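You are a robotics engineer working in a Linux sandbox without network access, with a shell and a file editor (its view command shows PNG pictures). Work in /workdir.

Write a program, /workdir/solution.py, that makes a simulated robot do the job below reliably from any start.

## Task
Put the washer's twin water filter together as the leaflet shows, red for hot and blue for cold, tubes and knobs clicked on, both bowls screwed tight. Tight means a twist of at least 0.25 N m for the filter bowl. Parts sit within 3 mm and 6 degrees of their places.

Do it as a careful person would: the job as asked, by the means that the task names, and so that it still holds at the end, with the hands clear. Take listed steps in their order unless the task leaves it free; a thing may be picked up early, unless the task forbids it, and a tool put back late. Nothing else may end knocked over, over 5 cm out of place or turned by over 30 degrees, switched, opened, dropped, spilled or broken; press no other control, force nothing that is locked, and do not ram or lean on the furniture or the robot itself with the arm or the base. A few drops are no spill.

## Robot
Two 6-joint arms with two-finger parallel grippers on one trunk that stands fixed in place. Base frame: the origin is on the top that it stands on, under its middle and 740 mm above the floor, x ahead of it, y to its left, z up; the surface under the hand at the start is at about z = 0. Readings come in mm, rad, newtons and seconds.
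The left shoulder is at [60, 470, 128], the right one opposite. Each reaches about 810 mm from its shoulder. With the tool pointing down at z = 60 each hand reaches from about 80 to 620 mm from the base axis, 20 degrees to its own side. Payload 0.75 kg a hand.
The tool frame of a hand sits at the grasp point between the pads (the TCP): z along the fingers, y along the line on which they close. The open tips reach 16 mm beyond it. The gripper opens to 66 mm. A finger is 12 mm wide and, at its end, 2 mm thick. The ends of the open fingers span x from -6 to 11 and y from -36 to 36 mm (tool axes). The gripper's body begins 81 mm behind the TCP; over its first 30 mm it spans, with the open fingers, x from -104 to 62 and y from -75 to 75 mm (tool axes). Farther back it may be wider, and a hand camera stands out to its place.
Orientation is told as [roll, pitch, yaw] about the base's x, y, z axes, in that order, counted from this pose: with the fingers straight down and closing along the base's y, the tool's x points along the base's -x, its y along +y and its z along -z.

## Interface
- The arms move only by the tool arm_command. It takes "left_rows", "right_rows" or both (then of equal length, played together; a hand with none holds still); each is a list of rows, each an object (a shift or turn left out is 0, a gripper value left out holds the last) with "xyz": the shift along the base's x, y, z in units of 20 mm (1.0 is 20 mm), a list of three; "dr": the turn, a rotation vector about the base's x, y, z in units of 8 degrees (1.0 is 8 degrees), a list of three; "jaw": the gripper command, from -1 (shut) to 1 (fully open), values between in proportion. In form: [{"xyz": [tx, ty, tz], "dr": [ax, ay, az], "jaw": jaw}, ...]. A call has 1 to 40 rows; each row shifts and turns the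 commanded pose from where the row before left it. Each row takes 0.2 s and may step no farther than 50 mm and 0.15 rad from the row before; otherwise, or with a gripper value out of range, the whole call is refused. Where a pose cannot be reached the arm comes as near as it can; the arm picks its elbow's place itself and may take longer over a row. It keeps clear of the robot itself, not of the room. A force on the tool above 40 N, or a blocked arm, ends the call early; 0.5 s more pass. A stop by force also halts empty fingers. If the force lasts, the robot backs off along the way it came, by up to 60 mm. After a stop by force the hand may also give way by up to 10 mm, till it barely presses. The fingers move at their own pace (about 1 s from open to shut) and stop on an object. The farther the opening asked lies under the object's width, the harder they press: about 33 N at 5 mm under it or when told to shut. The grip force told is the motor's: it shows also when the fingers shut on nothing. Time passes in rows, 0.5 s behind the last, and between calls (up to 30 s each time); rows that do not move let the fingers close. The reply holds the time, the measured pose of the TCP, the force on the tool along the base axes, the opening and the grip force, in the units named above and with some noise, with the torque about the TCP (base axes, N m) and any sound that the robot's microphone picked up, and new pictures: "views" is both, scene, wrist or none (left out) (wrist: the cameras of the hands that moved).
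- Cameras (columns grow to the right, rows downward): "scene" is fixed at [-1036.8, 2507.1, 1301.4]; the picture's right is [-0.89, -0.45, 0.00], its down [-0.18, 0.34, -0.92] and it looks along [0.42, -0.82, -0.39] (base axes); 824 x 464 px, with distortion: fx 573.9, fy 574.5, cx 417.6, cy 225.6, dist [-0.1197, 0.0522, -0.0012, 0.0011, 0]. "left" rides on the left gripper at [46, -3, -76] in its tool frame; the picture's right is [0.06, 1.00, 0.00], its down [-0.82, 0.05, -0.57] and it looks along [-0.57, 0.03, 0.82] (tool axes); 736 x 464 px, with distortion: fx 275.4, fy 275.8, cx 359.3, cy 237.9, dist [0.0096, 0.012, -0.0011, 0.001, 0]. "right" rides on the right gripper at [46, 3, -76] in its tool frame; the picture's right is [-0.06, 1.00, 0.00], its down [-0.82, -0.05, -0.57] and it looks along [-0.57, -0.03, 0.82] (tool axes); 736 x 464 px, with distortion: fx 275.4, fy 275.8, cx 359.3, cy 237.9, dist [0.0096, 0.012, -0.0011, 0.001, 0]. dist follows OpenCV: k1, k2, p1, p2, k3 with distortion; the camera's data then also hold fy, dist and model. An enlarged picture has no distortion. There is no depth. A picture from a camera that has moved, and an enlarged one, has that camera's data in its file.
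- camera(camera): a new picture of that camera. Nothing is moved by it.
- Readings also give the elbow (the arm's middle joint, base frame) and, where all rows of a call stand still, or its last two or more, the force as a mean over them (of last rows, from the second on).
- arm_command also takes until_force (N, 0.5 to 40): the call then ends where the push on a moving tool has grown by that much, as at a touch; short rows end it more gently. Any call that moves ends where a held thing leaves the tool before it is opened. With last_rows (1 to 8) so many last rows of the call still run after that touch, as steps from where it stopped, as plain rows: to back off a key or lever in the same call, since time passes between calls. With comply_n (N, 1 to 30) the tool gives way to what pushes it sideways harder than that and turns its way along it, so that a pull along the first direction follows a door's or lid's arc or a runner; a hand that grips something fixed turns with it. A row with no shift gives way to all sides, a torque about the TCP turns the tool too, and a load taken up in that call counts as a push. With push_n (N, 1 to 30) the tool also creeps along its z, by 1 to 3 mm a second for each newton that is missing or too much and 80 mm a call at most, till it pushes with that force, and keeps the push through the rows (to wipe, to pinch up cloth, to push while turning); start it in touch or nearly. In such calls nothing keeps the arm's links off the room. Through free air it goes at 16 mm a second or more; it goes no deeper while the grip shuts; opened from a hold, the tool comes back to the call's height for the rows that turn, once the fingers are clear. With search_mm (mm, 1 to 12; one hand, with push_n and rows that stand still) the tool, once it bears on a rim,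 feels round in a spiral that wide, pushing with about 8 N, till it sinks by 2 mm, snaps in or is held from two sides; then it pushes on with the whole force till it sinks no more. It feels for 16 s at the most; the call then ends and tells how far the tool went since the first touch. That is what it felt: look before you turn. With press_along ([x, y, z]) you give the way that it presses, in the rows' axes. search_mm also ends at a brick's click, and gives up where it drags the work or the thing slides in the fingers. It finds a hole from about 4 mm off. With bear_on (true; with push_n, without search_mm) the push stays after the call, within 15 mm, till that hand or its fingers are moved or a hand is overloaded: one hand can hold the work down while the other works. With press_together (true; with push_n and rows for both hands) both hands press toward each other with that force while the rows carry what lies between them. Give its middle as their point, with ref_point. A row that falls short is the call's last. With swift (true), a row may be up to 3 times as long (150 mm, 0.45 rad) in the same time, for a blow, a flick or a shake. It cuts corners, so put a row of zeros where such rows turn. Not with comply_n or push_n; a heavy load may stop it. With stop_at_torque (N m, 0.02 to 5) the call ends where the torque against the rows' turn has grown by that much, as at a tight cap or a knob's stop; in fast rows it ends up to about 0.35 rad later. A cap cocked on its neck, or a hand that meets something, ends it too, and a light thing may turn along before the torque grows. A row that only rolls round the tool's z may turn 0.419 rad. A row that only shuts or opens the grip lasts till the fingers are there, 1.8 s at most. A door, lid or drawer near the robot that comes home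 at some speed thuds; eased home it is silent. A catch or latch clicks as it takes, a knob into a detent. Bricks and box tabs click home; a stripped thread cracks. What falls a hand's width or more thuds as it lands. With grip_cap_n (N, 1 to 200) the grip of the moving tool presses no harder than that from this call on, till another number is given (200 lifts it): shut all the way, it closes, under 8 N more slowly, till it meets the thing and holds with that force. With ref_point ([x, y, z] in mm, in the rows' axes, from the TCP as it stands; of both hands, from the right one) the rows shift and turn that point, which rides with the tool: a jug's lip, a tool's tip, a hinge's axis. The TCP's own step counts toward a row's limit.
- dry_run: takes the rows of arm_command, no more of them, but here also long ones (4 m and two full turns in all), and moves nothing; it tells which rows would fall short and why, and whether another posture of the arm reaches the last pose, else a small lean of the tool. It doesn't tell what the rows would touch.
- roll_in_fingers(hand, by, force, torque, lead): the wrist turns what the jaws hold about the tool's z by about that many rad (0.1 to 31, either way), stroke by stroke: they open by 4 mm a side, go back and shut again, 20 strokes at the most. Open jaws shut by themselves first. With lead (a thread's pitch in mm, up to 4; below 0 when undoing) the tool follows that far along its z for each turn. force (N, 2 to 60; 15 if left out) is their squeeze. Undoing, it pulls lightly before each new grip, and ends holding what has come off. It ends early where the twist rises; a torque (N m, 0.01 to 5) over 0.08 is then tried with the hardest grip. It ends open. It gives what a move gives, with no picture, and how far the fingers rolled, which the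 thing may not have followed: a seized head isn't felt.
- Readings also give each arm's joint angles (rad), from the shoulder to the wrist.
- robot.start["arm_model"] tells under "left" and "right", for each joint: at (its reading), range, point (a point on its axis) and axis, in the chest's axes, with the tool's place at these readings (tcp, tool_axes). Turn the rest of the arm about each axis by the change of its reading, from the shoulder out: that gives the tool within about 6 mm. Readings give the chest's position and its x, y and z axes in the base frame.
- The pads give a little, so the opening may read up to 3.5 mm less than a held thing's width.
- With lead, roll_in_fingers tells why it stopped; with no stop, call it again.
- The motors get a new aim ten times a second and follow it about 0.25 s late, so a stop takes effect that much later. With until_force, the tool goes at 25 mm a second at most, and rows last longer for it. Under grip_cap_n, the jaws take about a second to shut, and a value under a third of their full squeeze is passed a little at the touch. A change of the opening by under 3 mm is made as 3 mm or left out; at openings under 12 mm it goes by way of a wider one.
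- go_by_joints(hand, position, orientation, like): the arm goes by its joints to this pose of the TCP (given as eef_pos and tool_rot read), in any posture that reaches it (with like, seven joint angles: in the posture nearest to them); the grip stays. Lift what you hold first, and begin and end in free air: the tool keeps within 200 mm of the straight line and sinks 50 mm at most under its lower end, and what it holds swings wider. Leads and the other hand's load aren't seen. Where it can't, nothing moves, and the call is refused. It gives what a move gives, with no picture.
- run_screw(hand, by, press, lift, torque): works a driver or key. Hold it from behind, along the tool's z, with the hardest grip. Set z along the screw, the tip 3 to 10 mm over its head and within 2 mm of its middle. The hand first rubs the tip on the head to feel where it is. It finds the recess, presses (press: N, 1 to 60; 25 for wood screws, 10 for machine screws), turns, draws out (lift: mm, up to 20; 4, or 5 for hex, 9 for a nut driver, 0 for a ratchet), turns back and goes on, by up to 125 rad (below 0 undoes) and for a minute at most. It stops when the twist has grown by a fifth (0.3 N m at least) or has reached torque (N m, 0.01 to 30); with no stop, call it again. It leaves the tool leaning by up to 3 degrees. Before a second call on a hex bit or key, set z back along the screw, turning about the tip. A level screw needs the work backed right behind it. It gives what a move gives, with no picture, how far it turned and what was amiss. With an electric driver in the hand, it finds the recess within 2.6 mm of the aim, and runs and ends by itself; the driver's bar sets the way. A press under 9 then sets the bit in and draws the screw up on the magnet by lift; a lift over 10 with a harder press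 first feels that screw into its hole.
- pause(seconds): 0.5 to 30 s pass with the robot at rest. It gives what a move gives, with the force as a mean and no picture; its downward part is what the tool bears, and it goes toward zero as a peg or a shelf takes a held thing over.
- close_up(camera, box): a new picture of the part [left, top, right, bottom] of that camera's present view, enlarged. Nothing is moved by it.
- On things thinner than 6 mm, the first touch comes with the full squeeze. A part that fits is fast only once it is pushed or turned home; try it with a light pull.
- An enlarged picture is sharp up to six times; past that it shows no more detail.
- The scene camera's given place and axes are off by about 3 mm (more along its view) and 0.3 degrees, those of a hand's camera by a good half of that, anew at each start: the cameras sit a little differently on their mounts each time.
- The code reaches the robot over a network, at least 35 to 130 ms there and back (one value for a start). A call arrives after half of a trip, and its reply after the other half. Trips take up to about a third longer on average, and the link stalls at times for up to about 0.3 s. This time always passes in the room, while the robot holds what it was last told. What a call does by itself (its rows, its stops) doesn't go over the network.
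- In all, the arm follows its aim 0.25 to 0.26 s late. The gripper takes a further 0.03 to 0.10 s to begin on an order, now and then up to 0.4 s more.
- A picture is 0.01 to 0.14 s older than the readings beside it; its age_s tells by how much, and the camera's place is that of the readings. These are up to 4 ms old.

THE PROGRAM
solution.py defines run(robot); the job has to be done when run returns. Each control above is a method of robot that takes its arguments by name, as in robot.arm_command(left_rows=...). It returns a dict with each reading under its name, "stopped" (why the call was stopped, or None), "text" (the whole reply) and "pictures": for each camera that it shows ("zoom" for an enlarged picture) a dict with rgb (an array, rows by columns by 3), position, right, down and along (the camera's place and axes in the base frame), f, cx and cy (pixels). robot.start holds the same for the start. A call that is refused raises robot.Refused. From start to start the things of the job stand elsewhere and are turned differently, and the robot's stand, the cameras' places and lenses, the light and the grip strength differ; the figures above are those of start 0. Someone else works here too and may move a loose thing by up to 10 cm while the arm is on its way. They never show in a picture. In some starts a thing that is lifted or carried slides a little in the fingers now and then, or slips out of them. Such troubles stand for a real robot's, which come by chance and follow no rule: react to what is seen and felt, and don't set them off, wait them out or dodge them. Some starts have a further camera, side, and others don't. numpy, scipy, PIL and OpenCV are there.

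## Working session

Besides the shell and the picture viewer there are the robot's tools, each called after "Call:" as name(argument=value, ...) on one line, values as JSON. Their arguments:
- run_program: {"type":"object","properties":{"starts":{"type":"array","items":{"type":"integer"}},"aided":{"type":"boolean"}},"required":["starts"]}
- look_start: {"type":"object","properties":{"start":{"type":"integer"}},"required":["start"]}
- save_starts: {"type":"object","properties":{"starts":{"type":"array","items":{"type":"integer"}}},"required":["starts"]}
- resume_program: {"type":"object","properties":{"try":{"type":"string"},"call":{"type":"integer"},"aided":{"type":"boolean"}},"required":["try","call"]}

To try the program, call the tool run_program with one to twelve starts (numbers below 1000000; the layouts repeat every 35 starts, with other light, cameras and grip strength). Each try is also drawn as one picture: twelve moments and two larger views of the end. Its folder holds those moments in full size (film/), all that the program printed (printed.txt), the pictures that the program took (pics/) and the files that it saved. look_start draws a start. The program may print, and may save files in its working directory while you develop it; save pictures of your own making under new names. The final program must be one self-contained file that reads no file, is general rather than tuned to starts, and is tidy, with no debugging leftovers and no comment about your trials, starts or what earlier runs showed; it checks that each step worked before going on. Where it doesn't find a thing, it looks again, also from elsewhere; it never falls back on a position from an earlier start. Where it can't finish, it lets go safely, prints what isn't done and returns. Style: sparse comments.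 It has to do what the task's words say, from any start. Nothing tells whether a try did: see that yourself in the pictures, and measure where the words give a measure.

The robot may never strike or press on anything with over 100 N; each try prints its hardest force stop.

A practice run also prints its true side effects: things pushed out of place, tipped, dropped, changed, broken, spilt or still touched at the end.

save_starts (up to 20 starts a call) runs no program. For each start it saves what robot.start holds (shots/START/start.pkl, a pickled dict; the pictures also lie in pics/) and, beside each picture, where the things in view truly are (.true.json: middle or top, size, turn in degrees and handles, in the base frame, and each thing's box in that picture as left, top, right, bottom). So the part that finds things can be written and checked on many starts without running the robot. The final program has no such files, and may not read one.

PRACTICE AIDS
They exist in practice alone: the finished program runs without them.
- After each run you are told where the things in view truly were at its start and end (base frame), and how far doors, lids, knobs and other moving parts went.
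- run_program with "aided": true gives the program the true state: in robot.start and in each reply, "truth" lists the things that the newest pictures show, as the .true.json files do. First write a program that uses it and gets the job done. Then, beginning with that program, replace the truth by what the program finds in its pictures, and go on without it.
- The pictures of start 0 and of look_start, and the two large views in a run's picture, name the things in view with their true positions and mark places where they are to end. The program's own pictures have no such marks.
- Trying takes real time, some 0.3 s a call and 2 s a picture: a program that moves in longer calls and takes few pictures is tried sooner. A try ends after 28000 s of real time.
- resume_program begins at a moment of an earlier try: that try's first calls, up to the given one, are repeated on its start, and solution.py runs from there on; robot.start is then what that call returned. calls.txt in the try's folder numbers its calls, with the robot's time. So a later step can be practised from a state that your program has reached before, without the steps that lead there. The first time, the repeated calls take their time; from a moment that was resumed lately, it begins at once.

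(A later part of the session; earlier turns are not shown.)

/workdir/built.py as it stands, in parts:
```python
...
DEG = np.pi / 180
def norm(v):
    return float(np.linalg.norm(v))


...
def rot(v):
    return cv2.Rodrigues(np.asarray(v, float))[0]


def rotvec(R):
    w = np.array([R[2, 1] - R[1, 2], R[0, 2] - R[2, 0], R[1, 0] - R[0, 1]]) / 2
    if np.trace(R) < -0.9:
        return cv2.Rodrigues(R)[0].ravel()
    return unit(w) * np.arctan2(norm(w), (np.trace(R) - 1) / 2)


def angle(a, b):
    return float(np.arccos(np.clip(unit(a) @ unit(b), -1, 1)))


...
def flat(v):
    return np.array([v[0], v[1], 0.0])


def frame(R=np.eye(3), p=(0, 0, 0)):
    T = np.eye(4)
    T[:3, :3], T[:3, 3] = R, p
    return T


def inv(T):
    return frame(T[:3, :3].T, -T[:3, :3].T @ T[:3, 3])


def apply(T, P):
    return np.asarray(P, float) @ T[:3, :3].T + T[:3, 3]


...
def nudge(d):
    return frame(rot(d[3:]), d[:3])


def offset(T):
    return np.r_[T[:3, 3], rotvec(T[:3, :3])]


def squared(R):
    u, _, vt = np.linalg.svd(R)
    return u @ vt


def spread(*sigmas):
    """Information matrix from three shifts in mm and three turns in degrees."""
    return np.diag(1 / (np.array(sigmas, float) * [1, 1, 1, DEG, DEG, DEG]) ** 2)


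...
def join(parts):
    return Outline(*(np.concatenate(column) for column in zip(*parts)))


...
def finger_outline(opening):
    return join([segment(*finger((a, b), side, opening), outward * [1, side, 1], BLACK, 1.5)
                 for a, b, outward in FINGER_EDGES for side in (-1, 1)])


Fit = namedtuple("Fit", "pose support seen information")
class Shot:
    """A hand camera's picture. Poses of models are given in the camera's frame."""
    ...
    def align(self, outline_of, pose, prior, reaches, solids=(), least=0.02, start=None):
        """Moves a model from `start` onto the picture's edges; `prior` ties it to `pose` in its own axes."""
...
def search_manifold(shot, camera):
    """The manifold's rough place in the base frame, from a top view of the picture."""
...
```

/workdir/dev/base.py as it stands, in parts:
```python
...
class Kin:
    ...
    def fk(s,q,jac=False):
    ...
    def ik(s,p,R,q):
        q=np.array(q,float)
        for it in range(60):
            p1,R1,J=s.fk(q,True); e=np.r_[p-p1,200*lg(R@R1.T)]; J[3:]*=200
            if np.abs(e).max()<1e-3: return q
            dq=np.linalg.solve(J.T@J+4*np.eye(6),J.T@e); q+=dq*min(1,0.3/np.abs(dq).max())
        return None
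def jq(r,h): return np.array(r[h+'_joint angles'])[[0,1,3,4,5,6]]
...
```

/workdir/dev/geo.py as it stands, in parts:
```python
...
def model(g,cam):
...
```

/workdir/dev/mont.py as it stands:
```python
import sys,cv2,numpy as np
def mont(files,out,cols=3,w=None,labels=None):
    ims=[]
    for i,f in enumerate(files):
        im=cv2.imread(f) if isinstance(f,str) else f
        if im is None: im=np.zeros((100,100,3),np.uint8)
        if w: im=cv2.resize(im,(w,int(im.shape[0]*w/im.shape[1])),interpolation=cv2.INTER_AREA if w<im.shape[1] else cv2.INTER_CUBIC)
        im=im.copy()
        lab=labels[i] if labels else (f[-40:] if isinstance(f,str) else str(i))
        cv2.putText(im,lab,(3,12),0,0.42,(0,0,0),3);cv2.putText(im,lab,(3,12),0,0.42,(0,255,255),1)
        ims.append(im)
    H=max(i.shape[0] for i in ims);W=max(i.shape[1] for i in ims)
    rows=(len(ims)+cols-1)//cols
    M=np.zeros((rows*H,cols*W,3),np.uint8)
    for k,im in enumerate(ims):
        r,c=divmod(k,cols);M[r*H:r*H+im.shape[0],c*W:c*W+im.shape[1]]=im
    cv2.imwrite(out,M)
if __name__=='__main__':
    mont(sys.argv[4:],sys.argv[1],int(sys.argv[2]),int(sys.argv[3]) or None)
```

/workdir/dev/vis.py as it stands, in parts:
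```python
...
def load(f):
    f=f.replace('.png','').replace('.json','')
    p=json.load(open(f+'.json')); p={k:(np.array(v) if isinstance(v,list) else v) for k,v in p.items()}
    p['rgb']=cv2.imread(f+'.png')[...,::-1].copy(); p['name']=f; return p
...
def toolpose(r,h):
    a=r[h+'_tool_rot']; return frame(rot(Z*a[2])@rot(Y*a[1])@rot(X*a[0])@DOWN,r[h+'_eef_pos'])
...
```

View /workdir/dev/m.png

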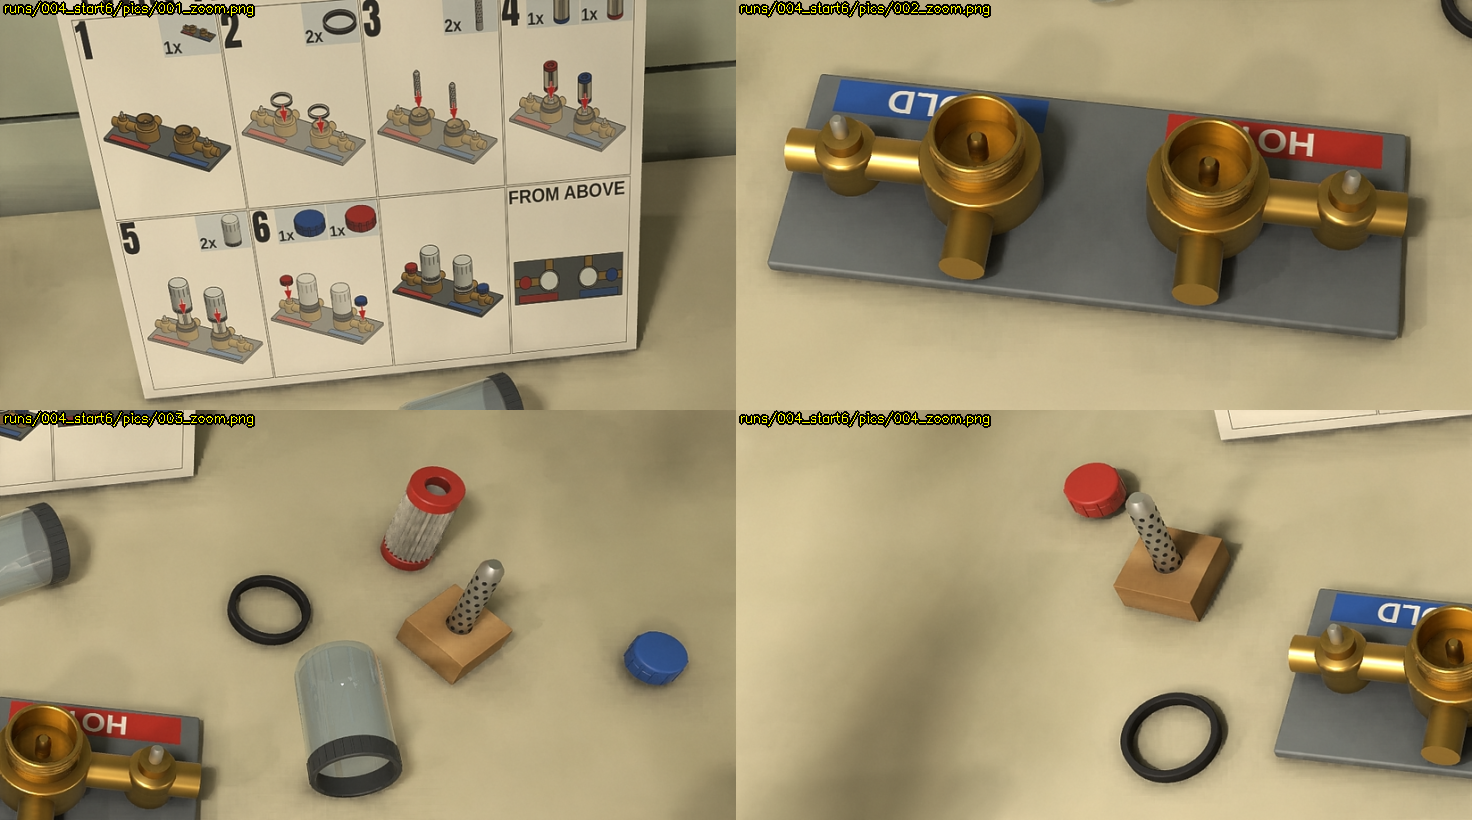

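```bash
cd /workdir; cat > dev/t4.py <<'EOF'
from vis import *
from base import Kin,jq
from scipy.optimize import least_squares
C=pickle.load(open('dev/cal.pkl','rb'))
def data(d,h):
    m,R=C[d,h]; L=pickle.load(open(d+'/log.pkl','rb')); t=[t for t in L[0][2]['truth'] if 'manifold' in t['name']][0]
    K=Kin(L[0][2],h); m0=np.mean([inv(toolpose(r,h))@cam for r,cam,f,fn in R],0); m0=frame(squared(m0[:3,:3]),m0[:3,3])
    return m,R,t,K,m0
def grav(K,q):
    # crude gravity torque about each joint: masses at elbow, wrist, gripper
    R=np.eye(3); t=K.c.copy(); P=[];A=[]
    for i in range(6):
        P.append(R@K.pt[i]+t); A.append(R@K.ax[i]); Ri=cv2.Rodrigues(K.ax[i]*(q[i]-K.at[i]))[0]; t=t+R@(K.pt[i]-Ri@K.pt[i]); R=R@Ri
    p=R@K.tcp+t; Rt=R@K.R
    ms=[(1,(P[1]+P[2])/2,.8),(2,(P[2]+P[4])/2,.75),(5,p+Rt@[10,0,-110],.9)]
    return np.array([sum(np.cross(c-P[i],[0,0,-9.81*w])@A[i] for k,c,w in ms if k>=i)/1000 for i in range(6)])
for name,use in (('off/eef',dict()),('off/cam',dict(cam=1)),('off/q',dict(q=1)),('+mount',dict(mount=1)),('+grav',dict(grav=1)),('+mount+grav',dict(mount=1,grav=1)),('+back',dict(back=1)),('+all',dict(mount=1,grav=1,back=1)),('+all cam',dict(mount=1,grav=1,back=1,cam=1))):
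  allr=[]
  for (d,h) in C:
    m,R,t,K,m0=data(d,h); Q=[]
    for r,cam,f,fn in R:
        q=jq(r,h); Tr=cam@inv(m0) if use.get('cam') else toolpose(r,h)
        Q.append(q if use.get('q') else K.ik(Tr[:3,3],Tr[:3,:3],q))
    Q=np.array(Q); S=np.sign(np.diff(Q,axis=0,prepend=Q[:1])); G=np.array([grav(K,q) for q in Q])
    def res(x,full=False):
        M=frame(rot(Z*(t['yaw']*DEG+x[8])),flat(t['centre'])+[x[6],x[7],0]); out=[]; e=[]
        mm=m@nudge(x[9:15]*use.get('mount',0))
        for (r,cam,f,fn),q,s,g in zip(R,Q,S,G):
            p,Rr=K.fk(q+x[:6]+x[15:21]*g*use.get('grav',0)+x[21:27]*s*use.get('back',0)); T=frame(Rr,p)
            To=M@inv(f[0])@inv(mm); dd=np.r_[To[:3,3]-p,rotvec(To[:3,:3]@Rr.T)/DEG]; e.append(dd); out+=list(dd/[1,1,1,.3,.3,.3])
        if full: return np.array(e)
        return np.r_[out,x[9:12]/1.5,x[12:15]/(.5*DEG),x[15:21]/.02,x[21:27]/.01,x[:6]/.06]
    s=least_squares(res,np.zeros(27),x_scale=np.r_[[.01]*6,1,1,.01,1,1,1,[.01]*15]); e=res(s.x,True); allr.append(e)
    if name=='+all': print(d[5:],h,(s.x[:6]*1e3).round(),'M',s.x[6:8].round(1),(s.x[8]/DEG).round(1),'mnt',s.x[9:12].round(1),(s.x[12:15]/DEG).round(1),'g',(s.x[15:21]*1e3).round(1),'b',(s.x[21:]*1e3).round(1))
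  print(name,np.concatenate(allr).std(0))
EOF
python3 dev/t4.py
```

```text
off/eef [1.23 0.82 0.75 0.21 0.38 0.24]
off/cam [1.25 0.84 0.77 0.21 0.38 0.24]
off/q [1.19 0.86 0.8  0.21 0.39 0.24]
+mount [1.05 0.77 0.74 0.21 0.35 0.24]
+grav [1.22 0.8  0.71 0.2  0.37 0.24]
+mount+grav [1.03 0.78 0.69 0.2  0.31 0.24]
+back [1.13 0.78 0.68 0.2  0.36 0.16]
007_start1 left [  0. -20. -32. -29. -54. -50.] M [13.7  4.3] 0.9 mnt [0.1 0.8 0.9] [ 0.3 -0.1  0. ] g [ 0.   1.3 10.2  8.8 -3.5  0.1] b [-0.2  0.1  0.2 -0.2  0.8  0.2]
007_start1 right [  0.  -1. -19. -13.  34. -15.] M [-0.6 -2.3] 0.8 mnt [-0.4  0.   1.1] [0.3 0.1 0.1] g [ 0.   0.5  2.1 12.1  7.8 -2.9] b [-1.   0.8 -0.4 -0.9  0.3 -0.7]
007_start14 left [ -0. -13. -12.   6.  40. -31.] M [-8.9  1.6] 0.3 mnt [ 0.1  1.6 -0.3] [ 0.3 -0.1 -0. ] g [ 0.   0.9  4.8  8.6  1.3 -0.3] b [-0.6 -0.8 -0.9 -0.9 -0.6 -0.5]
007_start14 right [-0. -5. 12. 53. 34.  8.] M [-18.3   5.9] 1.2 mnt [ 0.3  1.3 -0.2] [0.2 0.1 0. ] g [-0.  -0.5 -1.8 -2.1  2.6 -0.2] b [ 0.5 -0.4 -0.1  0.7 -0.2 -0.5]
007_start20 left [ -0. -17.   4.  66.  31. -40.] M [-17.1  -3.6] -0.9 mnt [0.1 0.  1. ] [0.  0.  0.1] g [-0.   1.1  0.4  3.3 19.4 -2.8] b [-0.8 -1.6 -3.1 -1.6 -1.1 -7.5]
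007_start20 right [ -0.  -4.  -3.   7.  11. -18.] M [-2.4 -1. ] 0.1 mnt [-0.1 -0.8  1.2] [0.1 0.1 0.1] g [ 0.  -0.2  0.5 23.6 23.9 -6.3] b [-2.8 -1.4 -3.6 -3.  -2.  -7. ]
007_start3 left [-0. -8. 17. 12. 48. 14.] M [-12.4   0.2] -0.4 mnt [ 0.4  0.7 -0.3] [ 0.  -0.1 -0.1] g [-0.   0.2 -2.   1.5  7.2 -1.1] b [-0.7  0.2 -0.3 -2.1 -0.1 -0.6]
007_start3 right [  0.   1.  15. -29.  27. -45.] M [-1.  -2.4] -0.9 mnt [0.1 1.  0.3] [ 0.1  0.1 -0. ] g [ 0.   0.4 -6.6 -0.1  5.8 -1.5] b [-1.7 -0.2  1.  -1.4 -0.7 -1.2]
+all [0.94 0.71 0.63 0.19 0.3  0.16]
+all cam [0.94 0.72 0.64 0.19 0.29 0.15]
```

```bash
cd /workdir; cat truth_tab.py; cat > dev/t5.py <<'EOF'
from vis import *
def truth(s):
    T={}
    for f in sorted(glob.glob(f'/workdir/shots/{s}/**/*.true.json',recursive=True)):
        j=json.load(open(f)); j=j['things'] if isinstance(j,dict) else j
        for t in j: T[t['name'],tuple(t['centre'])]=t
    return list(T.values())
if __name__=='__main__':
  for s in range(35):
    T=truth(s); m=[t for t in T if 'manifold' in t['name']][0]; M=frame(rot(Z*m['yaw']*DEG),flat(m['centre']))
    d=lambda p:[int(norm(flat(p)-[60,k*470,0])) for k in(1,-1)]
    l=[t for t in T if 'leaflet' in t['name']][0]
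    print(s,m['centre'][:2],m['yaw'],[d(apply(M,[u,0,0])) for u in(-128,-58,58,128)],'far',sorted([(min(d(t['centre'])),t['name'].split()[-1]) for t in T if t['name'].split()[-1] not in('manifold','leaflet','block')])[-2:],'near',min(min(d(t['centre'])) for t in T),'L',l['centre'][:2],l['yaw'],len(T))
EOF
python3 dev/t5.py; python3 - <<'EOF'
import pickle,numpy as np
s=pickle.load(open('/workdir/shots/0/start.pkl','rb')); print(np.round(s['arm_model']['left']['range'],2).tolist()); print(s['arm_model']['left'])
EOF
```

```text
import json,glob,sys
for s in range(35):
    seen={}
    for f in glob.glob(f'shots/{s}/pics/*.true.json'):
        for t in json.load(open(f))['things']:
            seen[(t['name'],tuple(t['centre']))]=t
    print('start',s)
    for k in sorted(seen):
        t=seen[k]
        extra={a:b for a,b in t.items() if a not in('name','centre','size','yaw','tilt','foot_top_z','box')}
        print('   ',t['name'],[int(v) for v in t['centre']],[int(v) for v in t['size']],t['yaw'],t['tilt'],extra or '')
0 [274.0, 28.0] -91.0 [[381, 662], [440, 596], [543, 488], [608, 426]] far [(524, 'bowl'), (566, 'seal')] near 131 L [604.0, -14.0] -88.0 13
1 [239.0, 25.0] -88.0 [[361, 646], [425, 580], [534, 473], [601, 410]] far [(485, 'seal'), (578, 'bowl')] near 164 L [640.0, 34.0] -92.0 14
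2 [262.0, 24.0] -89.0 [[375, 653], [436, 587], [543, 480], [609, 419]] far [(449, 'knob'), (526, 'bowl')] near 171 L [588.0, 27.0] -96.0 14
3 [266.0, -40.0] 91.0 [[671, 366], [604, 425], [496, 529], [432, 594]] far [(564, 'knob'), (575, 'bowl')] near 174 L [615.0, 112.0] -85.0 13
4 [305.0, 30.0] -90.0 [[396, 674], [453, 609], [555, 505], [618, 445]] far [(510, 'bowl'), (576, 'bowl')] near 236 L [618.0, 94.0] -93.0 14
5 [221.0, 11.0] -127.0 [[428, 629], [456, 562], [520, 452], [567, 387]] far [(525, 'bowl'), (556, 'seal')] near 230 L [625.0, 25.0] -91.0 14
[[-3.05, 3.05], [-1.82, 1.22], [0.0, 0.0], [0.03, 3.11], [-3.05, 3.05], [-1.83, 2.2], [-3.05, 3.05]]
{'at': [0.8971, 0.22916, 0.0, 1.29695, -0.00035, 1.63171, 0.89186], 'range': [[-3.05433, 3.05433], [-1.81514, 1.22173], [0.0, 0.0], [0.03491, 3.10669], [-3.05433, 3.05433], [-1.8326, 2.19911], [-3.05433, 3.05433]], 'point': [[60.0, 470.0, -48.0], [60.0, 470.0, 0.0], [60.0, 470.0, 0.0], [138.7, 371.4, 278.7], [263.3, 215.3, 287.6], [325.7, 137.2, 292.1], [324.6, 138.5, 187.3]], 'axis': [[0.0, 0.0, -1.0], [0.7815, 0.6239, 0.0], [0.0, 0.0, 0.0], [0.7815, 0.6239, 0.0], [-0.6232, 0.7808, -0.0447], [0.7815, 0.6239, 0.0004], [0.0099, -0.0129, 0.9999]], 'slides': [False, False, False, False, False, False, False], 'tcp': [323.8, 139.8, 92.4], 'tool_axes': [[-0.9999, 0.0044, 0.0091], [0.0045, 0.9999, 0.0129], [-0.0091, 0.0129, -0.9999]]}Traceback (most recent call last):
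  File "/workdir/dev/t5.py", line 12, in <module>
    l=[t for t in T if 'leaflet' in t['name']][0]
      ~~~~~~~~~~~~~~~~~~~~~~~~~~~~~~~~~~~~~~~~^^^
IndexError: list index out of range
```

```bash
cd /workdir; sed -i "s/l=\[t for t in T if 'leaflet' in t\['name'\]\]\[0\]/l=([t for t in T if 'leaflet' in t['name']]+[dict(centre=[0,0],yaw=0)])[0]/" dev/t5.py; python3 dev/t5.py | tail -29 | sed 's/\.0//g'
```

```text
6 [283, -42] 75 [[663, 358], [604, 426], [514, 539], [465, 608]] far [(475, 'knob'), (535, 'bowl')] near 174 L [0, 0] 0 13
7 [286, 38] -92 [[381, 676], [438, 610], [538, 502], [602, 439]] far [(516, 'tube'), (610, 'seal')] near 203 L [635, 69] -87 14
8 [305, -20] -90 [[437, 627], [496, 563], [600, 462], [664, 404]] far [(510, 'bowl'), (576, 'seal')] near 253 L [0, 0] 0 13
9 [324, 87] -90 [[367, 734], [418, 669], [513, 564], [575, 503]] far [(444, 'tube'), (480, 'seal')] near 143 L [639, 113] -92 14
10 [245, -29] -53 [[411, 553], [476, 509], [587, 451], [655, 428]] far [(435, 'bowl'), (449, 'knob')] near 204 L [598, -2] -93 14
11 [204, -26] -76 [[388, 579], [458, 516], [574, 418], [644, 364]] far [(538, 'cartridge'), (579, 'bowl')] near 177 L [625, 97] -95 14
12 [187, 14] -106 [[370, 628], [425, 558], [523, 442], [586, 372]] far [(426, 'knob'), (497, 'knob')] near 205 L [603, 35] -90 14
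13 [255, -20] -90 [[411, 610], [473, 544], [581, 437], [648, 376]] far [(486, 'bowl'), (511, 'cartridge')] near 176 L [545, 86] -91 12
14 [194, 41] -64 [[323, 630], [392, 573], [506, 485], [576, 439]] far [(502, 'seal'), (505, 'bowl')] near 151 L [640, -1] -86 14
15 [246, -1] -84 [[384, 620], [450, 556], [562, 453], [630, 395]] far [(510, 'seal'), (565, 'bowl')] near 153 L [581, 16] -86 14
16 [293, -21] -88 [[429, 620], [490, 557], [597, 456], [662, 399]] far [(503, 'seal'), (510, 'bowl')] near 153 L [596, -108] -87 14
17 [255, 53] -87 [[345, 677], [407, 611], [514, 505], [580, 443]] far [(490, 'seal'), (590, 'bowl')] near 234 L [635, 82] -88 14
18 [132, -62] -94 [[412, 541], [480, 472], [593, 356], [662, 287]] far [(424, 'bowl'), (488, 'cartridge')] near 203 L [478, -80] -97 12
19 [267, -60] -95 [[457, 580], [517, 513], [621, 406], [686, 343]] far [(481, 'cartridge'), (520, 'seal')] near 175 L [634, -134] -87 14
20 [204, -10] 63 [[600, 356], [544, 424], [460, 539], [418, 608]] far [(514, 'bowl'), (536, 'seal')] near 237 L [630, -28] -95 14
21 [215, -35] 117 [[654, 385], [585, 424], [471, 503], [402, 557]] far [(499, 'bowl'), (567, 'seal')] near 243 L [632, -25] -84 13
22 [223, 165] 3 [[313, 629], [325, 640], [374, 675], [416, 704]] far [(495, 'bowl'), (556, 'cartridge')] near 156 L [650, -109] -86 14
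23 [361, 5] -84 [[443, 667], [502, 608], [606, 518], [670, 468]] far [(449, 'cartridge'), (455, 'tube')] near 160 L [576, 138] -86 13
24 [200, -90] -91 [[454, 527], [521, 460], [633, 350], [701, 287]] far [(497, 'cartridge'), (507, 'bowl')] near 187 L [0, 0] 0 11
25 [293, 74] -98 [[367, 716], [415, 647], [506, 536], [565, 469]] far [(398, 'tube'), (457, 'bowl')] near 163 L [641, -66] -85 13
26 [265, 2] -72 [[383, 616], [453, 559], [568, 472], [638, 427]] far [(377, 'cartridge'), (467, 'bowl')] near 155 L [504, -58] -87 14
27 [253, -157] 126 [[778, 340], [711, 349], [601, 393], [536, 432]] far [(556, 'seal'), (591, 'cartridge')] near 184 L [0, 0] 0 13
28 [175, 50] 95 [[561, 412], [492, 477], [378, 588], [310, 655]] far [(526, 'cartridge'), (565, 'knob')] near 195 L [576, 27] -94 14
29 [316, 64] 72 [[570, 465], [518, 534], [445, 649], [410, 719]] far [(362, 'cartridge'), (436, 'bowl')] near 211 L [554, 41] -85 12
30 [264, 31] -176 [[543, 608], [507, 568], [466, 517], [454, 497]] far [(453, 'bowl'), (466, 'cartridge')] near 271 L [620, 38] -96 14
31 [118, 115] 90 [[486, 460], [417, 530], [302, 645], [234, 715]] far [(438, 'cartridge'), (529, 'bowl')] near 145 L [594, 191] -91 14
32 [237, 11] 85 [[609, 390], [544, 456], [440, 568], [381, 636]] far [(464, 'bowl'), (530, 'cartridge')] near 154 L [583, -22] -94 14
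33 [252, 65] 106 [[574, 470], [505, 522], [391, 616], [322, 676]] far [(543, 'bowl'), (575, 'bowl')] near 195 L [631, 12] -87 13
34 [292, 18] -94 [[404, 661], [459, 594], [558, 486], [621, 423]] far [(553, 'seal'), (562, 'bowl')] near 263 L [645, -30] -91 14
```

```bash
cd /workdir; cat dev/e2.py; cat dev/mont.py; python3 - <<'EOF'
import pickle
L=pickle.load(open('/workdir/runs/007_start1/log.pkl','rb'))
print(L[5][2]['text']); print(L[5][2].keys())
s=pickle.load(open('/workdir/shots/0/start.pkl','rb')); print(s['arm_model']['right']['axis'],s['arm_model']['right']['range'], s['arm_model'].keys())
EOF
```

```text
def run(robot):
    E=Ex(robot); h='left'
    E.go('right',[250,-380,250],ori())
    H=[305,85,40];V=[305,160,45];C=[305,-25,40]
    E.look(h,[305,120,40],0,10,170,10,[(H,90),(V,80)])
    E.look(h,[305,120,40],0,-20,170,18,[(H,90),(V,80)])
    E.go(h,[170,130,150],ori(0,-40))
    E.look(h,[305,120,40],0,-50,200,25,[(H,80),(V,70)])
    E.go(h,[200,200,200],ori(-60,-20))
    E.look(h,[305,140,45],-90,-50,170,28,[(V,80)])
    E.look(h,[305,130,45],-90,-10,140,15,[(V,80),(H,90)])
    E.go(h,[250,200,200],ori(0,0))
    E.look(h,[439,166,5],0,-10,150,15,[([439,166,5],90)])
    E.look(h,[440,37,28],0,-10,170,15,[([440,37,28],120)])
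    E.go(h,[250,300,220],ori(0,0))
    E.look(h,[281,387,50],0,0,150,10,[([281,387,50],80)])
    E.go(h,[330,300,220],ori(0,-20))
    E.look(h,[404,403,50],30,-40,170,25,[([404,403,50],120)])
    E.rb.save()
import sys,cv2,numpy as np
def mont(files,out,cols=3,w=None,labels=None):
    ims=[]
    for i,f in enumerate(files):
        im=cv2.imread(f) if isinstance(f,str) else f
        if im is None: im=np.zeros((100,100,3),np.uint8)
        if w: im=cv2.resize(im,(w,int(im.shape[0]*w/im.shape[1])),interpolation=cv2.INTER_AREA if w<im.shape[1] else cv2.INTER_CUBIC)
        im=im.copy()
        lab=labels[i] if labels else (f[-40:] if isinstance(f,str) else str(i))
        cv2.putText(im,lab,(3,12),0,0.42,(0,0,0),3);cv2.putText(im,lab,(3,12),0,0.42,(0,255,255),1)
        ims.append(im)
    H=max(i.shape[0] for i in ims);W=max(i.shape[1] for i in ims)
    rows=(len(ims)+cols-1)//cols
    M=np.zeros((rows*H,cols*W,3),np.uint8)
    for k,im in enumerate(ims):
        r,c=divmod(k,cols);M[r*H:r*H+im.shape[0],c*W:c*W+im.shape[1]]=im
    cv2.imwrite(out,M)
if __name__=='__main__':
    mont(sys.argv[4:],sys.argv[1],int(sys.argv[2]),int(sys.argv[3]) or None)
clock: 7.8
left_eef_pos: [288.5, 477.6, 287.0]
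left_tool_rot: [-0.014, -0.007, 0.003]
left_force: [-1.0, -0.5, 1.5]
left_mean force: [-0.04, -0.46, 2.17]
left_wrist_torque: [0.03, 0.14, 0.0]
left_grip_width: 65.9
left_grasp_force: 0.0
left_joint angles: [-0.047, -0.415, 0.0, 1.784, 0.014, 1.766, -0.04]
left_elbow: [-6.2, 467.1, 427.2]
right_eef_pos: [288.2, -482.0, 287.1]
right_tool_rot: [0.016, -0.009, -0.002]
right_force: [0.0, -0.3, 2.5]
right_mean force: [0.07, 0.17, 2.15]
right_wrist_torque: [-0.04, 0.15, -0.02]
right_grip_width: 65.9
right_grasp_force: 0.1
right_joint angles: [-0.066, -0.417, 0.0, 1.784, 0.017, 1.768, -0.063]
right_elbow: [-7.1, -466.1, 426.0]
left joints allow a turn about the tool's z of: [2.967, -2.967]
chest position: [0.1, -0.0, 128.0]
chest axes: [[1.0, 0.0, 0.0], [0.0, 1.0, 0.0], [0.0, 0.0, 1.0]]
dict_keys(['stopped', 'text', 'clock', 'left_eef_pos', 'left_tool_rot', 'left_force', 'left_mean force', 'left_wrist_torque', 'left_grip_width', 'left_grasp_force', 'left_joint angles', 'left_elbow', 'right_eef_pos', 'right_tool_rot', 'right_force', 'right_mean force', 'right_wrist_torque', 'right_grip_width', 'right_grasp_force', 'right_joint angles', 'right_elbow', "left joints allow a turn about the tool's z of", 'chest position', 'chest axes', 'truth', 'pictures'])
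[[0.0, 0.0, 1.0], [-0.7784, 0.6277, 0.0], [0.0, 0.0, 0.0], [-0.7784, 0.6277, 0.0], [0.6274, 0.778, 0.0335], [-0.7785, 0.6277, 0.0008], [-0.0113, -0.0127, -0.9999]] [[-3.05433, 3.05433], [-1.81514, 1.22173], [0.0, 0.0], [0.03491, 3.10669], [-3.05433, 3.05433], [-1.8326, 2.19911], [-3.05433, 3.05433]] dict_keys(['left', 'right'])
```

```bash
cd /workdir; cat > src/d_arm.py <<'EOF'


class Arm:
    """Six joints: waist, shoulder, elbow, forearm roll, wrist pitch and hand roll."""

    LOW = np.array([-2.6, -1.65, 0.55, -2.3, 0.35, -2.9])
    HIGH = np.array([2.6, 1.13, 2.9, 2.3, 2.08, 2.9])

    def __init__(self, model, chest):
        point = np.array(model["point"]) + chest
        self.shoulder = point[1]
        self.upper, self.fore = norm(point[3] - point[1]), norm(point[5] - point[3])
        self.hand = norm(np.array(model["tcp"]) + chest - point[5])
        self.crook = np.arctan2(norm(flat(point[3] - point[1])), point[3][2] - point[1][2]) * np.sign(
            model["at"][1] + 0.2) - model["at"][1]
        side = np.sign(model["axis"][0][2])
        self.signs = np.array([side, 1, 1, side, 1, side])

    def links(self, q):
        """The elbow, the wrist and the tool's frame."""
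        waist = rot(Z * q[0])
        forearm = waist @ rot(Y * (q[1] + q[2]))
        elbow = self.shoulder + waist @ [np.sin(q[1] + self.crook), 0, np.cos(q[1] + self.crook)] * self.upper
        wrist = elbow + forearm[:, 2] * self.fore
        R = forearm @ rot(Z * q[3]) @ rot(Y * q[4]) @ rot(Z * q[5])
        return elbow, wrist, frame(R, wrist + R[:, 2] * self.hand)

    def pose(self, q):
        return self.links(q)[2]

    def solve(self, T, slack=0.0):
        """The joint angles for a tool pose, or None where it lies out of comfortable reach."""
        d = T[:3, 3] - T[:3, 2] * self.hand - self.shoulder
        a, b, c = self.upper, self.fore, norm(d)
        if not 120 < c < a + b:
            return None
        waist = np.arctan2(d[1], d[0])
        lean = angle(d, Z) - np.arccos((a * a + c * c - b * b) / (2 * a * c))
        bend = np.arccos((c * c - a * a - b * b) / (2 * a * b))
        R = (rot(Z * waist) @ rot(Y * (lean + bend))).T @ T[:3, :3]
        q = np.array([waist, lean - self.crook, bend + self.crook, np.arctan2(R[1, 2], R[0, 2]),
                      np.arccos(np.clip(R[2, 2], -1, 1)), np.arctan2(R[2, 1], -R[2, 0])])
        return q if np.all(q > self.LOW - slack) and np.all(q < self.HIGH + slack) else None


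class Calibration:
    """Kalman filter over the manifold's place and each arm's joint errors: a lasting part and a passing one."""

    LASTING = np.array([0.03, 0.02, 0.025, 0.04, 0.045, 0.04])
    PASSING = np.array([0.0025, 0.002, 0.003, 0.004, 0.004, 0.005])

    def __init__(self):
        self.state = np.zeros(27)
        self.cover = np.diag(np.r_[self.LASTING, self.PASSING, self.LASTING, self.PASSING, 0, 0, 0] ** 2)

    def errors(self, index, state=None):
        state = self.state if state is None else state
        return state[12 * index:12 * index + 12].reshape(2, 6).sum(0)

    def manifold(self, state=None):
        x, y, yaw = (self.state if state is None else state)[24:]
        return frame(rot(Z * yaw), (x, y, 0))

    def place_manifold(self, pose):
        self.state[24:] = pose[0, 3], pose[1, 3], np.arctan2(pose[1, 0], pose[0, 0])
        self.cover[24:], self.cover[:, 24:] = 0, 0
        self.cover[24:, 24:] = np.diag([50.0, 50.0, 0.3]) ** 2

    def travelled(self, index, way):
        kept, part = np.exp(-norm(way) / 0.3), slice(12 * index + 6, 12 * index + 12)
        self.state[part] *= kept
        self.cover[part] *= kept
        self.cover[:, part] *= kept
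        self.cover[part, part] += np.diag(self.PASSING ** 2 * (1 - kept ** 2))
        self.cover[24:, 24:] += np.diag([0.1, 0.1, 0.0005]) ** 2

    def observe(self, index, camera_at, fit):
        """Takes in a fit of the manifold; False, with nothing changed, where it is too far from the forecast."""
        def miss(state):
            return offset(inv(fit.pose) @ inv(camera_at(self.errors(index, state))) @ self.manifold(state))

        noise = np.linalg.inv(fit.information + spread(30, 30, 30, 10, 10, 10))
        noise += np.linalg.inv(spread(0.1, 0.1, 0.2, 0.1, 0.1, 0.1))
        state = self.state
        for _ in range(3):
            here = miss(state)
            H = np.transpose([(miss(state + 1e-5 * e) - here) / 1e-5 for e in np.eye(27)])
            surprise = H @ (state - self.state) - here
            weight = np.linalg.inv(H @ self.cover @ H.T + noise)
            gain = self.cover @ H.T @ weight
            state = self.state + gain @ surprise
        self.chi = surprise @ weight @ surprise
        if self.chi > 60:
            return False
        self.state, self.cover = state, self.cover - gain @ H @ self.cover
        self.cover = (self.cover + self.cover.T) / 2
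        return True
EOF
cat > dev/t6.py <<'EOF'
from vis import *
C=pickle.load(open('dev/cal.pkl','rb'))
for d in sorted({k[0] for k in C}):
    L=pickle.load(open(d+'/log.pkl','rb')); st=L[0][2]; t=[t for t in st['truth'] if 'manifold' in t['name']][0]; cal=Calibration(); first=True
    for i,h in enumerate(('left','right')):
        A=Arm(st['arm_model'][h],np.array(st['chest position'])); m,R=C[d,h]; q0=None; o=[]; er=[]
        for r,cam,f,fn in R:
            f=Fit(*f); q=np.array(r[h+'_joint angles'])[[0,1,3,4,5,6]]*A.signs
            er.append(offset(inv(toolpose(r,h))@A.pose(q)))
            if first: cal.place_manifold(cam@f.pose); first=False
            if q0 is not None: cal.travelled(i,q-q0)
            q0=q; pred=inv(A.pose(q+cal.errors(i))@m)@cal.manifold(); e=norm(pred[:3,3]-f.pose[:3,3])
            ok=cal.observe(i,lambda e:A.pose(q+e)@m,f); o.append('%.1f/%d'%(e,cal.chi))
        print(d[5:],h,' '.join(o)); print('   fk',np.mean(er,0)*[1,1,1,1e3,1e3,1e3],A.crook,A.upper,A.fore,A.hand,A.shoulder, np.abs(A.solve(A.pose(q),.2)-q).max())
    print('  ',cal.state[24:26],cal.state[26]/DEG,t['centre'],t['yaw'],cal.state[:6]*1e3,cal.state[12:18]*1e3)
EOF
python3 dev/t6.py
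```

```text
007_start1 left 2.5/1 4.4/3 0.6/0 1.1/0 0.9/4 2.5/9 0.9/0 1.0/0 0.7/0 0.5/2 0.6/1 1.1/4 0.7/5 1.0/3 0.7/0 1.1/1 0.3/3 0.8/1
   fk [-0.03  0.1  -0.11 -0.05  0.65  0.53] 0.19584799363415142 305.8790774145888 300.0470963032304 199.72693859367092 [ 60.1 470.  128. ] 4.53859172466764e-13
007_start1 right 16.3/1 1.2/1 0.7/6 1.2/1 0.8/4 0.7/0 0.9/0 1.5/6 2.4/4 1.0/3 0.7/4 0.9/0 1.4/4 0.2/0 0.8/1 0.8/2 0.7/1 1.6/7
   fk [-0.07  0.03 -0.12 -0.15  0.64 -1.01] 0.1959667849969188 305.92028373417804 299.98921647285925 199.72213197339946 [  60.1 -470.   128. ] 4.984901380566953e-13
   [243.04  23.15] -87.9554714283299 [239.0, 25.0, 31.0] -88.0 [-22.52  -2.89  -4.31  28.4  -50.95  44.41] [ -8.58  11.11 -20.   -12.86  33.95  -8.37]
007_start14 left 1.9/1 3.4/2 1.6/3 1.1/7 0.8/1 0.7/1 1.4/3 1.4/1 1.2/3 2.9/5 0.4/3 1.8/1 1.0/0 2.4/4 0.9/3 1.1/1 2.0/3 1.2/2
   fk [ 0.12  0.08  0.11 -0.3   0.75  0.65] 0.19590115506345662 305.9092839388828 299.9982333281314 199.82252125323612 [ 60.1 469.9 127.9] 5.532518887463311e-13
007_start14 right 23.1/3 3.3/4 1.2/2 2.0/0 1.4/2 0.9/2 0.9/0 2.2/5 2.4/2 0.6/0 0.3/0 1.5/1 0.7/0 1.6/4 0.4/0 0.7/2 1.5/0 1.6/4
   fk [ 0.17 -0.15  0.23  0.    0.98 -0.61] 0.19601906428739463 305.88867255915187 299.98653303106795 199.72105547487982 [  60.1 -470.1  127.9] 7.115141809066472e-13
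   [185.63  42.64] -63.87754249558363 [194.0, 41.0, 31.0] -64.0 [ 0.05 -5.65  0.73 -5.37 44.01 32.41] [-20.29 -12.7    8.65  55.25  36.63   7.36]
007_start20 left 2.9/3 5.3/6 2.4/9 1.7/3 2.9/6 2.9/3 2.4/6 0.8/1 2.3/3 0.4/8 1.7/7 1.3/2 1.8/7 3.2/7 1.5/2 0.6/8 0.2/3 3.7/9
   fk [ 0.1  -0.04  0.38 -0.25  0.79  0.81] 0.19589962829564572 305.87649468372035 299.98964982145634 199.8288767921193 [ 59.9 470.1 127.8] 5.205280650955046e-13
007_start20 right 16.7/1 4.6/4 2.2/4 2.9/7 2.0/6 1.9/8 1.3/2 5.7/16 1.1/5 0.5/7 1.3/3 1.7/12 1.6/1 6.4/14 2.3/15 2.1/7 1.3/8 2.7/12
   fk [ 0.04  0.07  0.28  0.08  0.68 -0.33] 0.19610674012584867 305.86969447789363 299.92804136992584 199.82314680737068 [  59.9 -469.9  127.8] 5.23942000896227e-13
   [200.28  -9.72] 63.59473221881081 [204.0, -10.0, 31.0] 63.0 [ 26.64  -9.2    6.47 -64.75  29.03  38.98] [  2.84  -0.67  -3.49   8.82   9.88 -24.34]
007_start3 left 3.1/1 0.9/1 1.4/1 2.6/5 1.8/0 1.1/0 1.4/1 1.6/2 1.2/2 0.6/1 0.8/3 1.0/0 1.4/2 1.1/0 0.7/0 1.1/4 1.9/2 0.9/0
   fk [ 0.15  0.01 -0.05 -0.47  0.78  0.87] 0.19594704081436665 305.88334377667576 299.9798159876761 199.7282654007689 [ 59.9 470.1 127.9] 4.282130205979229e-13
007_start3 right 9.1/2 2.3/3 1.5/2 2.1/1 1.4/1 2.7/3 1.1/3 0.8/8 1.9/4 1.5/1 1.6/6 1.7/3 1.9/5 1.6/4 1.8/5 0.5/0 1.4/1 2.6/5
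   fk [ 0.16  0.07  0.1  -0.04  0.72 -0.65] 0.19607721427047684 305.8597390962073 299.9404940984127 199.71452125471495 [  59.9 -469.9  127.9] 1.0240142067630131e-12
   [256.92 -38.72] 91.12165160879624 [266.0, -40.0, 31.0] 91.0 [  6.72  -3.13   2.52 -13.47  51.97 -17.84] [ 18.61   4.39 -11.64 -29.32  28.14 -44.26]
```

```bash
cd /workdir; python3 - <<'EOF'
s=open('src/d_arm.py').read()
s=s.replace('''        self.crook = np.arctan2(norm(flat(point[3] - point[1])), point[3][2] - point[1][2]) * np.sign(
            model["at"][1] + 0.2) - model["at"][1]
        side = np.sign(model["axis"][0][2])
        self.signs = np.array([side, 1, 1, side, 1, side])
''','''        side = np.sign(model["axis"][0][2])
        self.signs = np.array([side, 1, 1, side, 1, side])
        ahead, _, up = (point[3] - point[1]) @ rot(Z * side * model["at"][0])
        self.crook = np.arctan2(ahead, up) - model["at"][1]
''')
open('src/d_arm.py','w').write(s)
EOF
cat > src/e_hand.py <<'EOF'


class Trouble(Exception):
    """A step did not work out; the job looks again and tries anew."""


def between(A, B, t):
    return frame(rot(rotvec(B[:3, :3] @ A[:3, :3].T) * t) @ A[:3, :3], A[:3, 3] + t * (B[:3, 3] - A[:3, 3]))


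def steps(A, B, shift, turn):
    return max(norm(B[:3, 3] - A[:3, 3]) / shift, norm(rotvec(B[:3, :3] @ A[:3, :3].T)) / turn)


def pose_of(picture):
    return frame(squared(np.c_[picture["right"], picture["down"], picture["along"]]), picture["position"])


class Hand:
    """One arm with its gripper and camera. Poses and joint angles are the calibrated ones."""

    def __init__(self, robot, name, index, calibration):
        self.robot, self.name, self.index, self.calibration = robot, name, index, calibration
        self.arm = Arm(robot.start["arm_model"][name], np.array(robot.start["chest position"]))
        # Friction holds a joint until its command leads by `slack`; `way` is where each joint last went.
        self.slack, self.way = np.array([0.005, 0.014, 0.012, 0.014, 0.018, 0.005]), np.zeros(6)
        self.angles, self.tone, self.load = None, None, None
        self.take(robot.start)
        picture = robot.start["pictures"][name]
        self.mount = inv(self.pose) @ pose_of(picture)

    def take(self, reply):
        angles = np.array(reply[self.name + "_joint angles"])[[0, 1, 3, 4, 5, 6]] * self.arm.signs
        if self.angles is not None:
            self.calibration.travelled(self.index, angles - self.angles)
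        self.angles, self.opening = angles, reply[self.name + "_grip_width"]
        self.force = np.array(reply[self.name + "_force"])
        return reply

    @property
    def q(self):
        return self.angles + self.calibration.errors(self.index)

    @property
    def pose(self):
        return self.arm.pose(self.q)

    @property
    def camera(self):
        return self.pose @ self.mount

    def command(self, rows, **options):
        for first in range(0, len(rows), 40):
            reply = self.take(self.robot.arm_command(**{self.name + "_rows": rows[first:first + 40]}, **options))
            if reply["stopped"]:
                break
        return reply

    def follow(self, path, **options):
        """Runs through joint angles, a row for each, leading every joint by its slack."""
        start, errors = self.q, self.calibration.errors(self.index)
        old_way, reached, rows = self.way, start, []
        aim = self.arm.pose(start - errors + self.slack * self.way)
        for q in path:
            goes = ((q - reached) * self.way > 0) | (np.abs(q - reached) > 0.0012)
            self.way, reached = np.where(goes, np.sign(q - reached), self.way), np.where(goes, q, reached)
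            last, aim = aim, self.arm.pose(reached - errors + self.slack * self.way)
            count = int(steps(last, aim, 49, 0.147)) + 1
            rows += [{"xyz": list((aim[:3, 3] - last[:3, 3]) / 20 / count),
                      "dr": list(rotvec(aim[:3, :3] @ last[:3, :3].T) / (8 * DEG) / count)}] * count
        reply = self.command(rows, **options)
        if not options and not reply["stopped"] and norm(reached - start) < 0.15:
            short = (reached - errors - self.angles) * self.way
            self.slack = np.clip(self.slack + 0.4 * short * (self.way * old_way < 0), 0.002, 0.04)
        return reply

    def line(self, goal, speed):
        """Joint angles along a straight line, `speed` mm apart."""
        start = self.pose
        count = int(steps(start, goal, speed, 0.12)) + 1
        path = [self.arm.solve(between(start, goal, (k + 1) / count), 0.13) for k in range(count)]
        if any(q is None for q in path):
            raise Trouble("out of reach")
        return path

    def slide(self, goal, speed=20, **options):
        return self.follow(self.line(goal, speed), **options)

    def sweep(self, corners, speed):
        """Joint angles along straight lines in joint space."""
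        path = []
        for a, b in zip(corners, corners[1:]):
            poses = [self.arm.pose(a + (b - a) * t) for t in np.linspace(0, 1, 7)]
            count = int(6 * max(steps(A, B, speed, 0.135) for A, B in zip(poses, poses[1:]))) + 1
            path += [a + (b - a) * (k + 1) / count for k in range(count)]
        return path

    def jaws(self, opening, **options):
        return self.command([{"jaw": float(np.clip(opening / 33 - 1, -1, 1))}], **options)

    def shoot(self):
        picture = self.robot.camera(camera=self.name)["pictures"][self.name]
        colours = picture["rgb"][:170:4, ::4].reshape(-1, 3) + 1.0
        if self.tone is None:
            self.tone = np.median(colours, 0)
        ratios = np.log(colours / self.tone)
        level = ratios.mean(1)[np.ptp(ratios, axis=1) < 0.08]
        gain = np.exp(np.clip(np.percentile(level, 60), -0.4, 0.4)) if len(level) > 500 else 1.0
        return Shot(picture, self.tone * gain, self.mount, self.opening)

    def measure_mount(self):
        """Finds the camera's true place on the gripper from the outline of the open fingers."""
        shot = self.shoot()
        shot.free[:] = 1
        fit = shot.align(lambda eye: finger_outline(self.opening), inv(self.mount), spread(2, 2, 2, 0.2, 0.2, 0.2),
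                         (20, 12, 6, 3, 2), least=0.03)
        if fit.support > 0.6:
            self.mount = inv(fit.pose)
        return fit.support > 0.6

    def sight_manifold(self, shot, solids=()):
        """Calibrates on the manifold where it is expected; False if it is not seen there."""
        fit = shot.align(manifold_outline, inv(self.camera) @ self.calibration.manifold(), spread(20, 20, 20, 4, 4, 4),
                         (12, 9, 6, 4, 3, 2, 2), solids, least=0.012)
        self.fit = fit
        return fit.support > 0.5 and fit.seen > 60 and self.calibration.observe(
            self.index, lambda errors: self.arm.pose(self.angles + errors) @ self.mount, fit)
EOF
cat > dev/x_head.py <<'EOF'


import pickle,sys
np.set_printoptions(precision=2,suppress=True,linewidth=220)
class Log:
    def __init__(s,robot):
        s.r=robot; s.log=[]; s.start=robot.start; s.Refused=robot.Refused; s.truth={}; s.add('start',{},robot.start); s.last=robot.start
    def add(s,n,a,r):
        d={k:v for k,v in r.items() if k!='pictures'}
        d['pictures']={c:{k:v for k,v in p.items() if k!='rgb'} for c,p in r.get('pictures',{}).items()}
        s.log.append((n,a,d))
    def save(s): pickle.dump(s.log,open('log.pkl','wb'))
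    def __getattr__(s,n):
        def f(**a):
            r=getattr(s.r,n)(**a); s.add(n,a,r)
            if 'left_eef_pos' in r: s.last=r
            return r
        return f
def upright(p,yaw=0,pitch=0): return frame(rot(Z*yaw*DEG)@rot(Y*pitch*DEG)@DOWN,p)
EOF
cat > dev/e4.py <<'EOF'
def run(robot):
    rb=Log(robot); cal=Calibration(); H=[Hand(rb,n,i,cal) for i,n in enumerate(('left','right'))]
    t=[t for t in robot.start['truth'] if 'manifold' in t['name']][0]; Mt=frame(rot(Z*t['yaw']*DEG),flat(t['centre']))
    def go(h,T): h.follow(h.sweep([h.q,h.arm.solve(T,.1)],45))
    for h,s in zip(H,(1,-1)): go(h,upright([250,s*300,300])); go(h,upright([290,s*480,280])); h.measure_mount()
    cal.place_manifold(Mt); rng=np.random.default_rng(1); D=[]
    for h,s in zip(H,(1,-1)):
        u=min((-58,58),key=lambda u:norm(apply(Mt,[u,0,0])-h.arm.shoulder))
        R=max((Mt[:3,:3]@rot(Z*a*DEG)@DOWN for a in(90,-90)),key=lambda R:-R[0,0]); R=Mt[:3,:3].T@R
        for k,(z,a) in enumerate(((200,40),(160,-40),(120,0))):
            go(h,cal.manifold()@frame(rot(Z*a*DEG)@R,(u,0,z))); shot=h.shoot()
            if k==0:
                sc,M=search_manifold(shot,h.camera); f=shot.align(manifold_outline,inv(h.camera)@M,spread(20,20,20,4,4,4),(12,9,6,4,3,2,2),least=.012)
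                cal.observe(h.index,lambda e:h.arm.pose(h.angles+e)@h.mount,f)
            else: print(h.sight_manifold(shot),end=' ')
        for k in range(6):
            G=frame(R,np.r_[u+rng.uniform(-4,4),rng.uniform(-4,4),130]); h.slide(cal.manifold()@G); o=[]
            for j,z in enumerate((110,110,110,110,110,100,90)):
                G[2,3]=z; goal=cal.manifold()@G; qg=h.arm.solve(goal,.1)-cal.errors(h.index); a0=h.angles; h.slide(goal,10); a1=h.angles; way=h.way.copy()
                h.sight_manifold(h.shoot()); T=inv(h.fit.pose)@inv(h.mount); o.append(str((apply(T,[0,0,50])-apply(G,[0,0,50])).round(1)))
                D.append((h.name,k,j,a0,qg,a1,way,h.slack.copy(),T,G.copy(),tuple(h.fit)))
            print(' '.join(o),(h.slack*1e3).round())
        go(h,upright([290,s*480,280]))
    rb.save(); pickle.dump(D,open('D.pkl','wb'))
EOF
cat > mk.sh <<'EOF'
#!/bin/bash
cd /workdir; if [ -n "$1" ]; then cat src/[a-z]_*.py dev/x_head.py dev/$1.py > solution.py; else cat src/[a-z]_*.py > solution.py; fi; python3 -m py_compile solution.py && wc -l solution.py
EOF
chmod +x mk.sh; ./mk.sh e4
```

```text
632 solution.py
```

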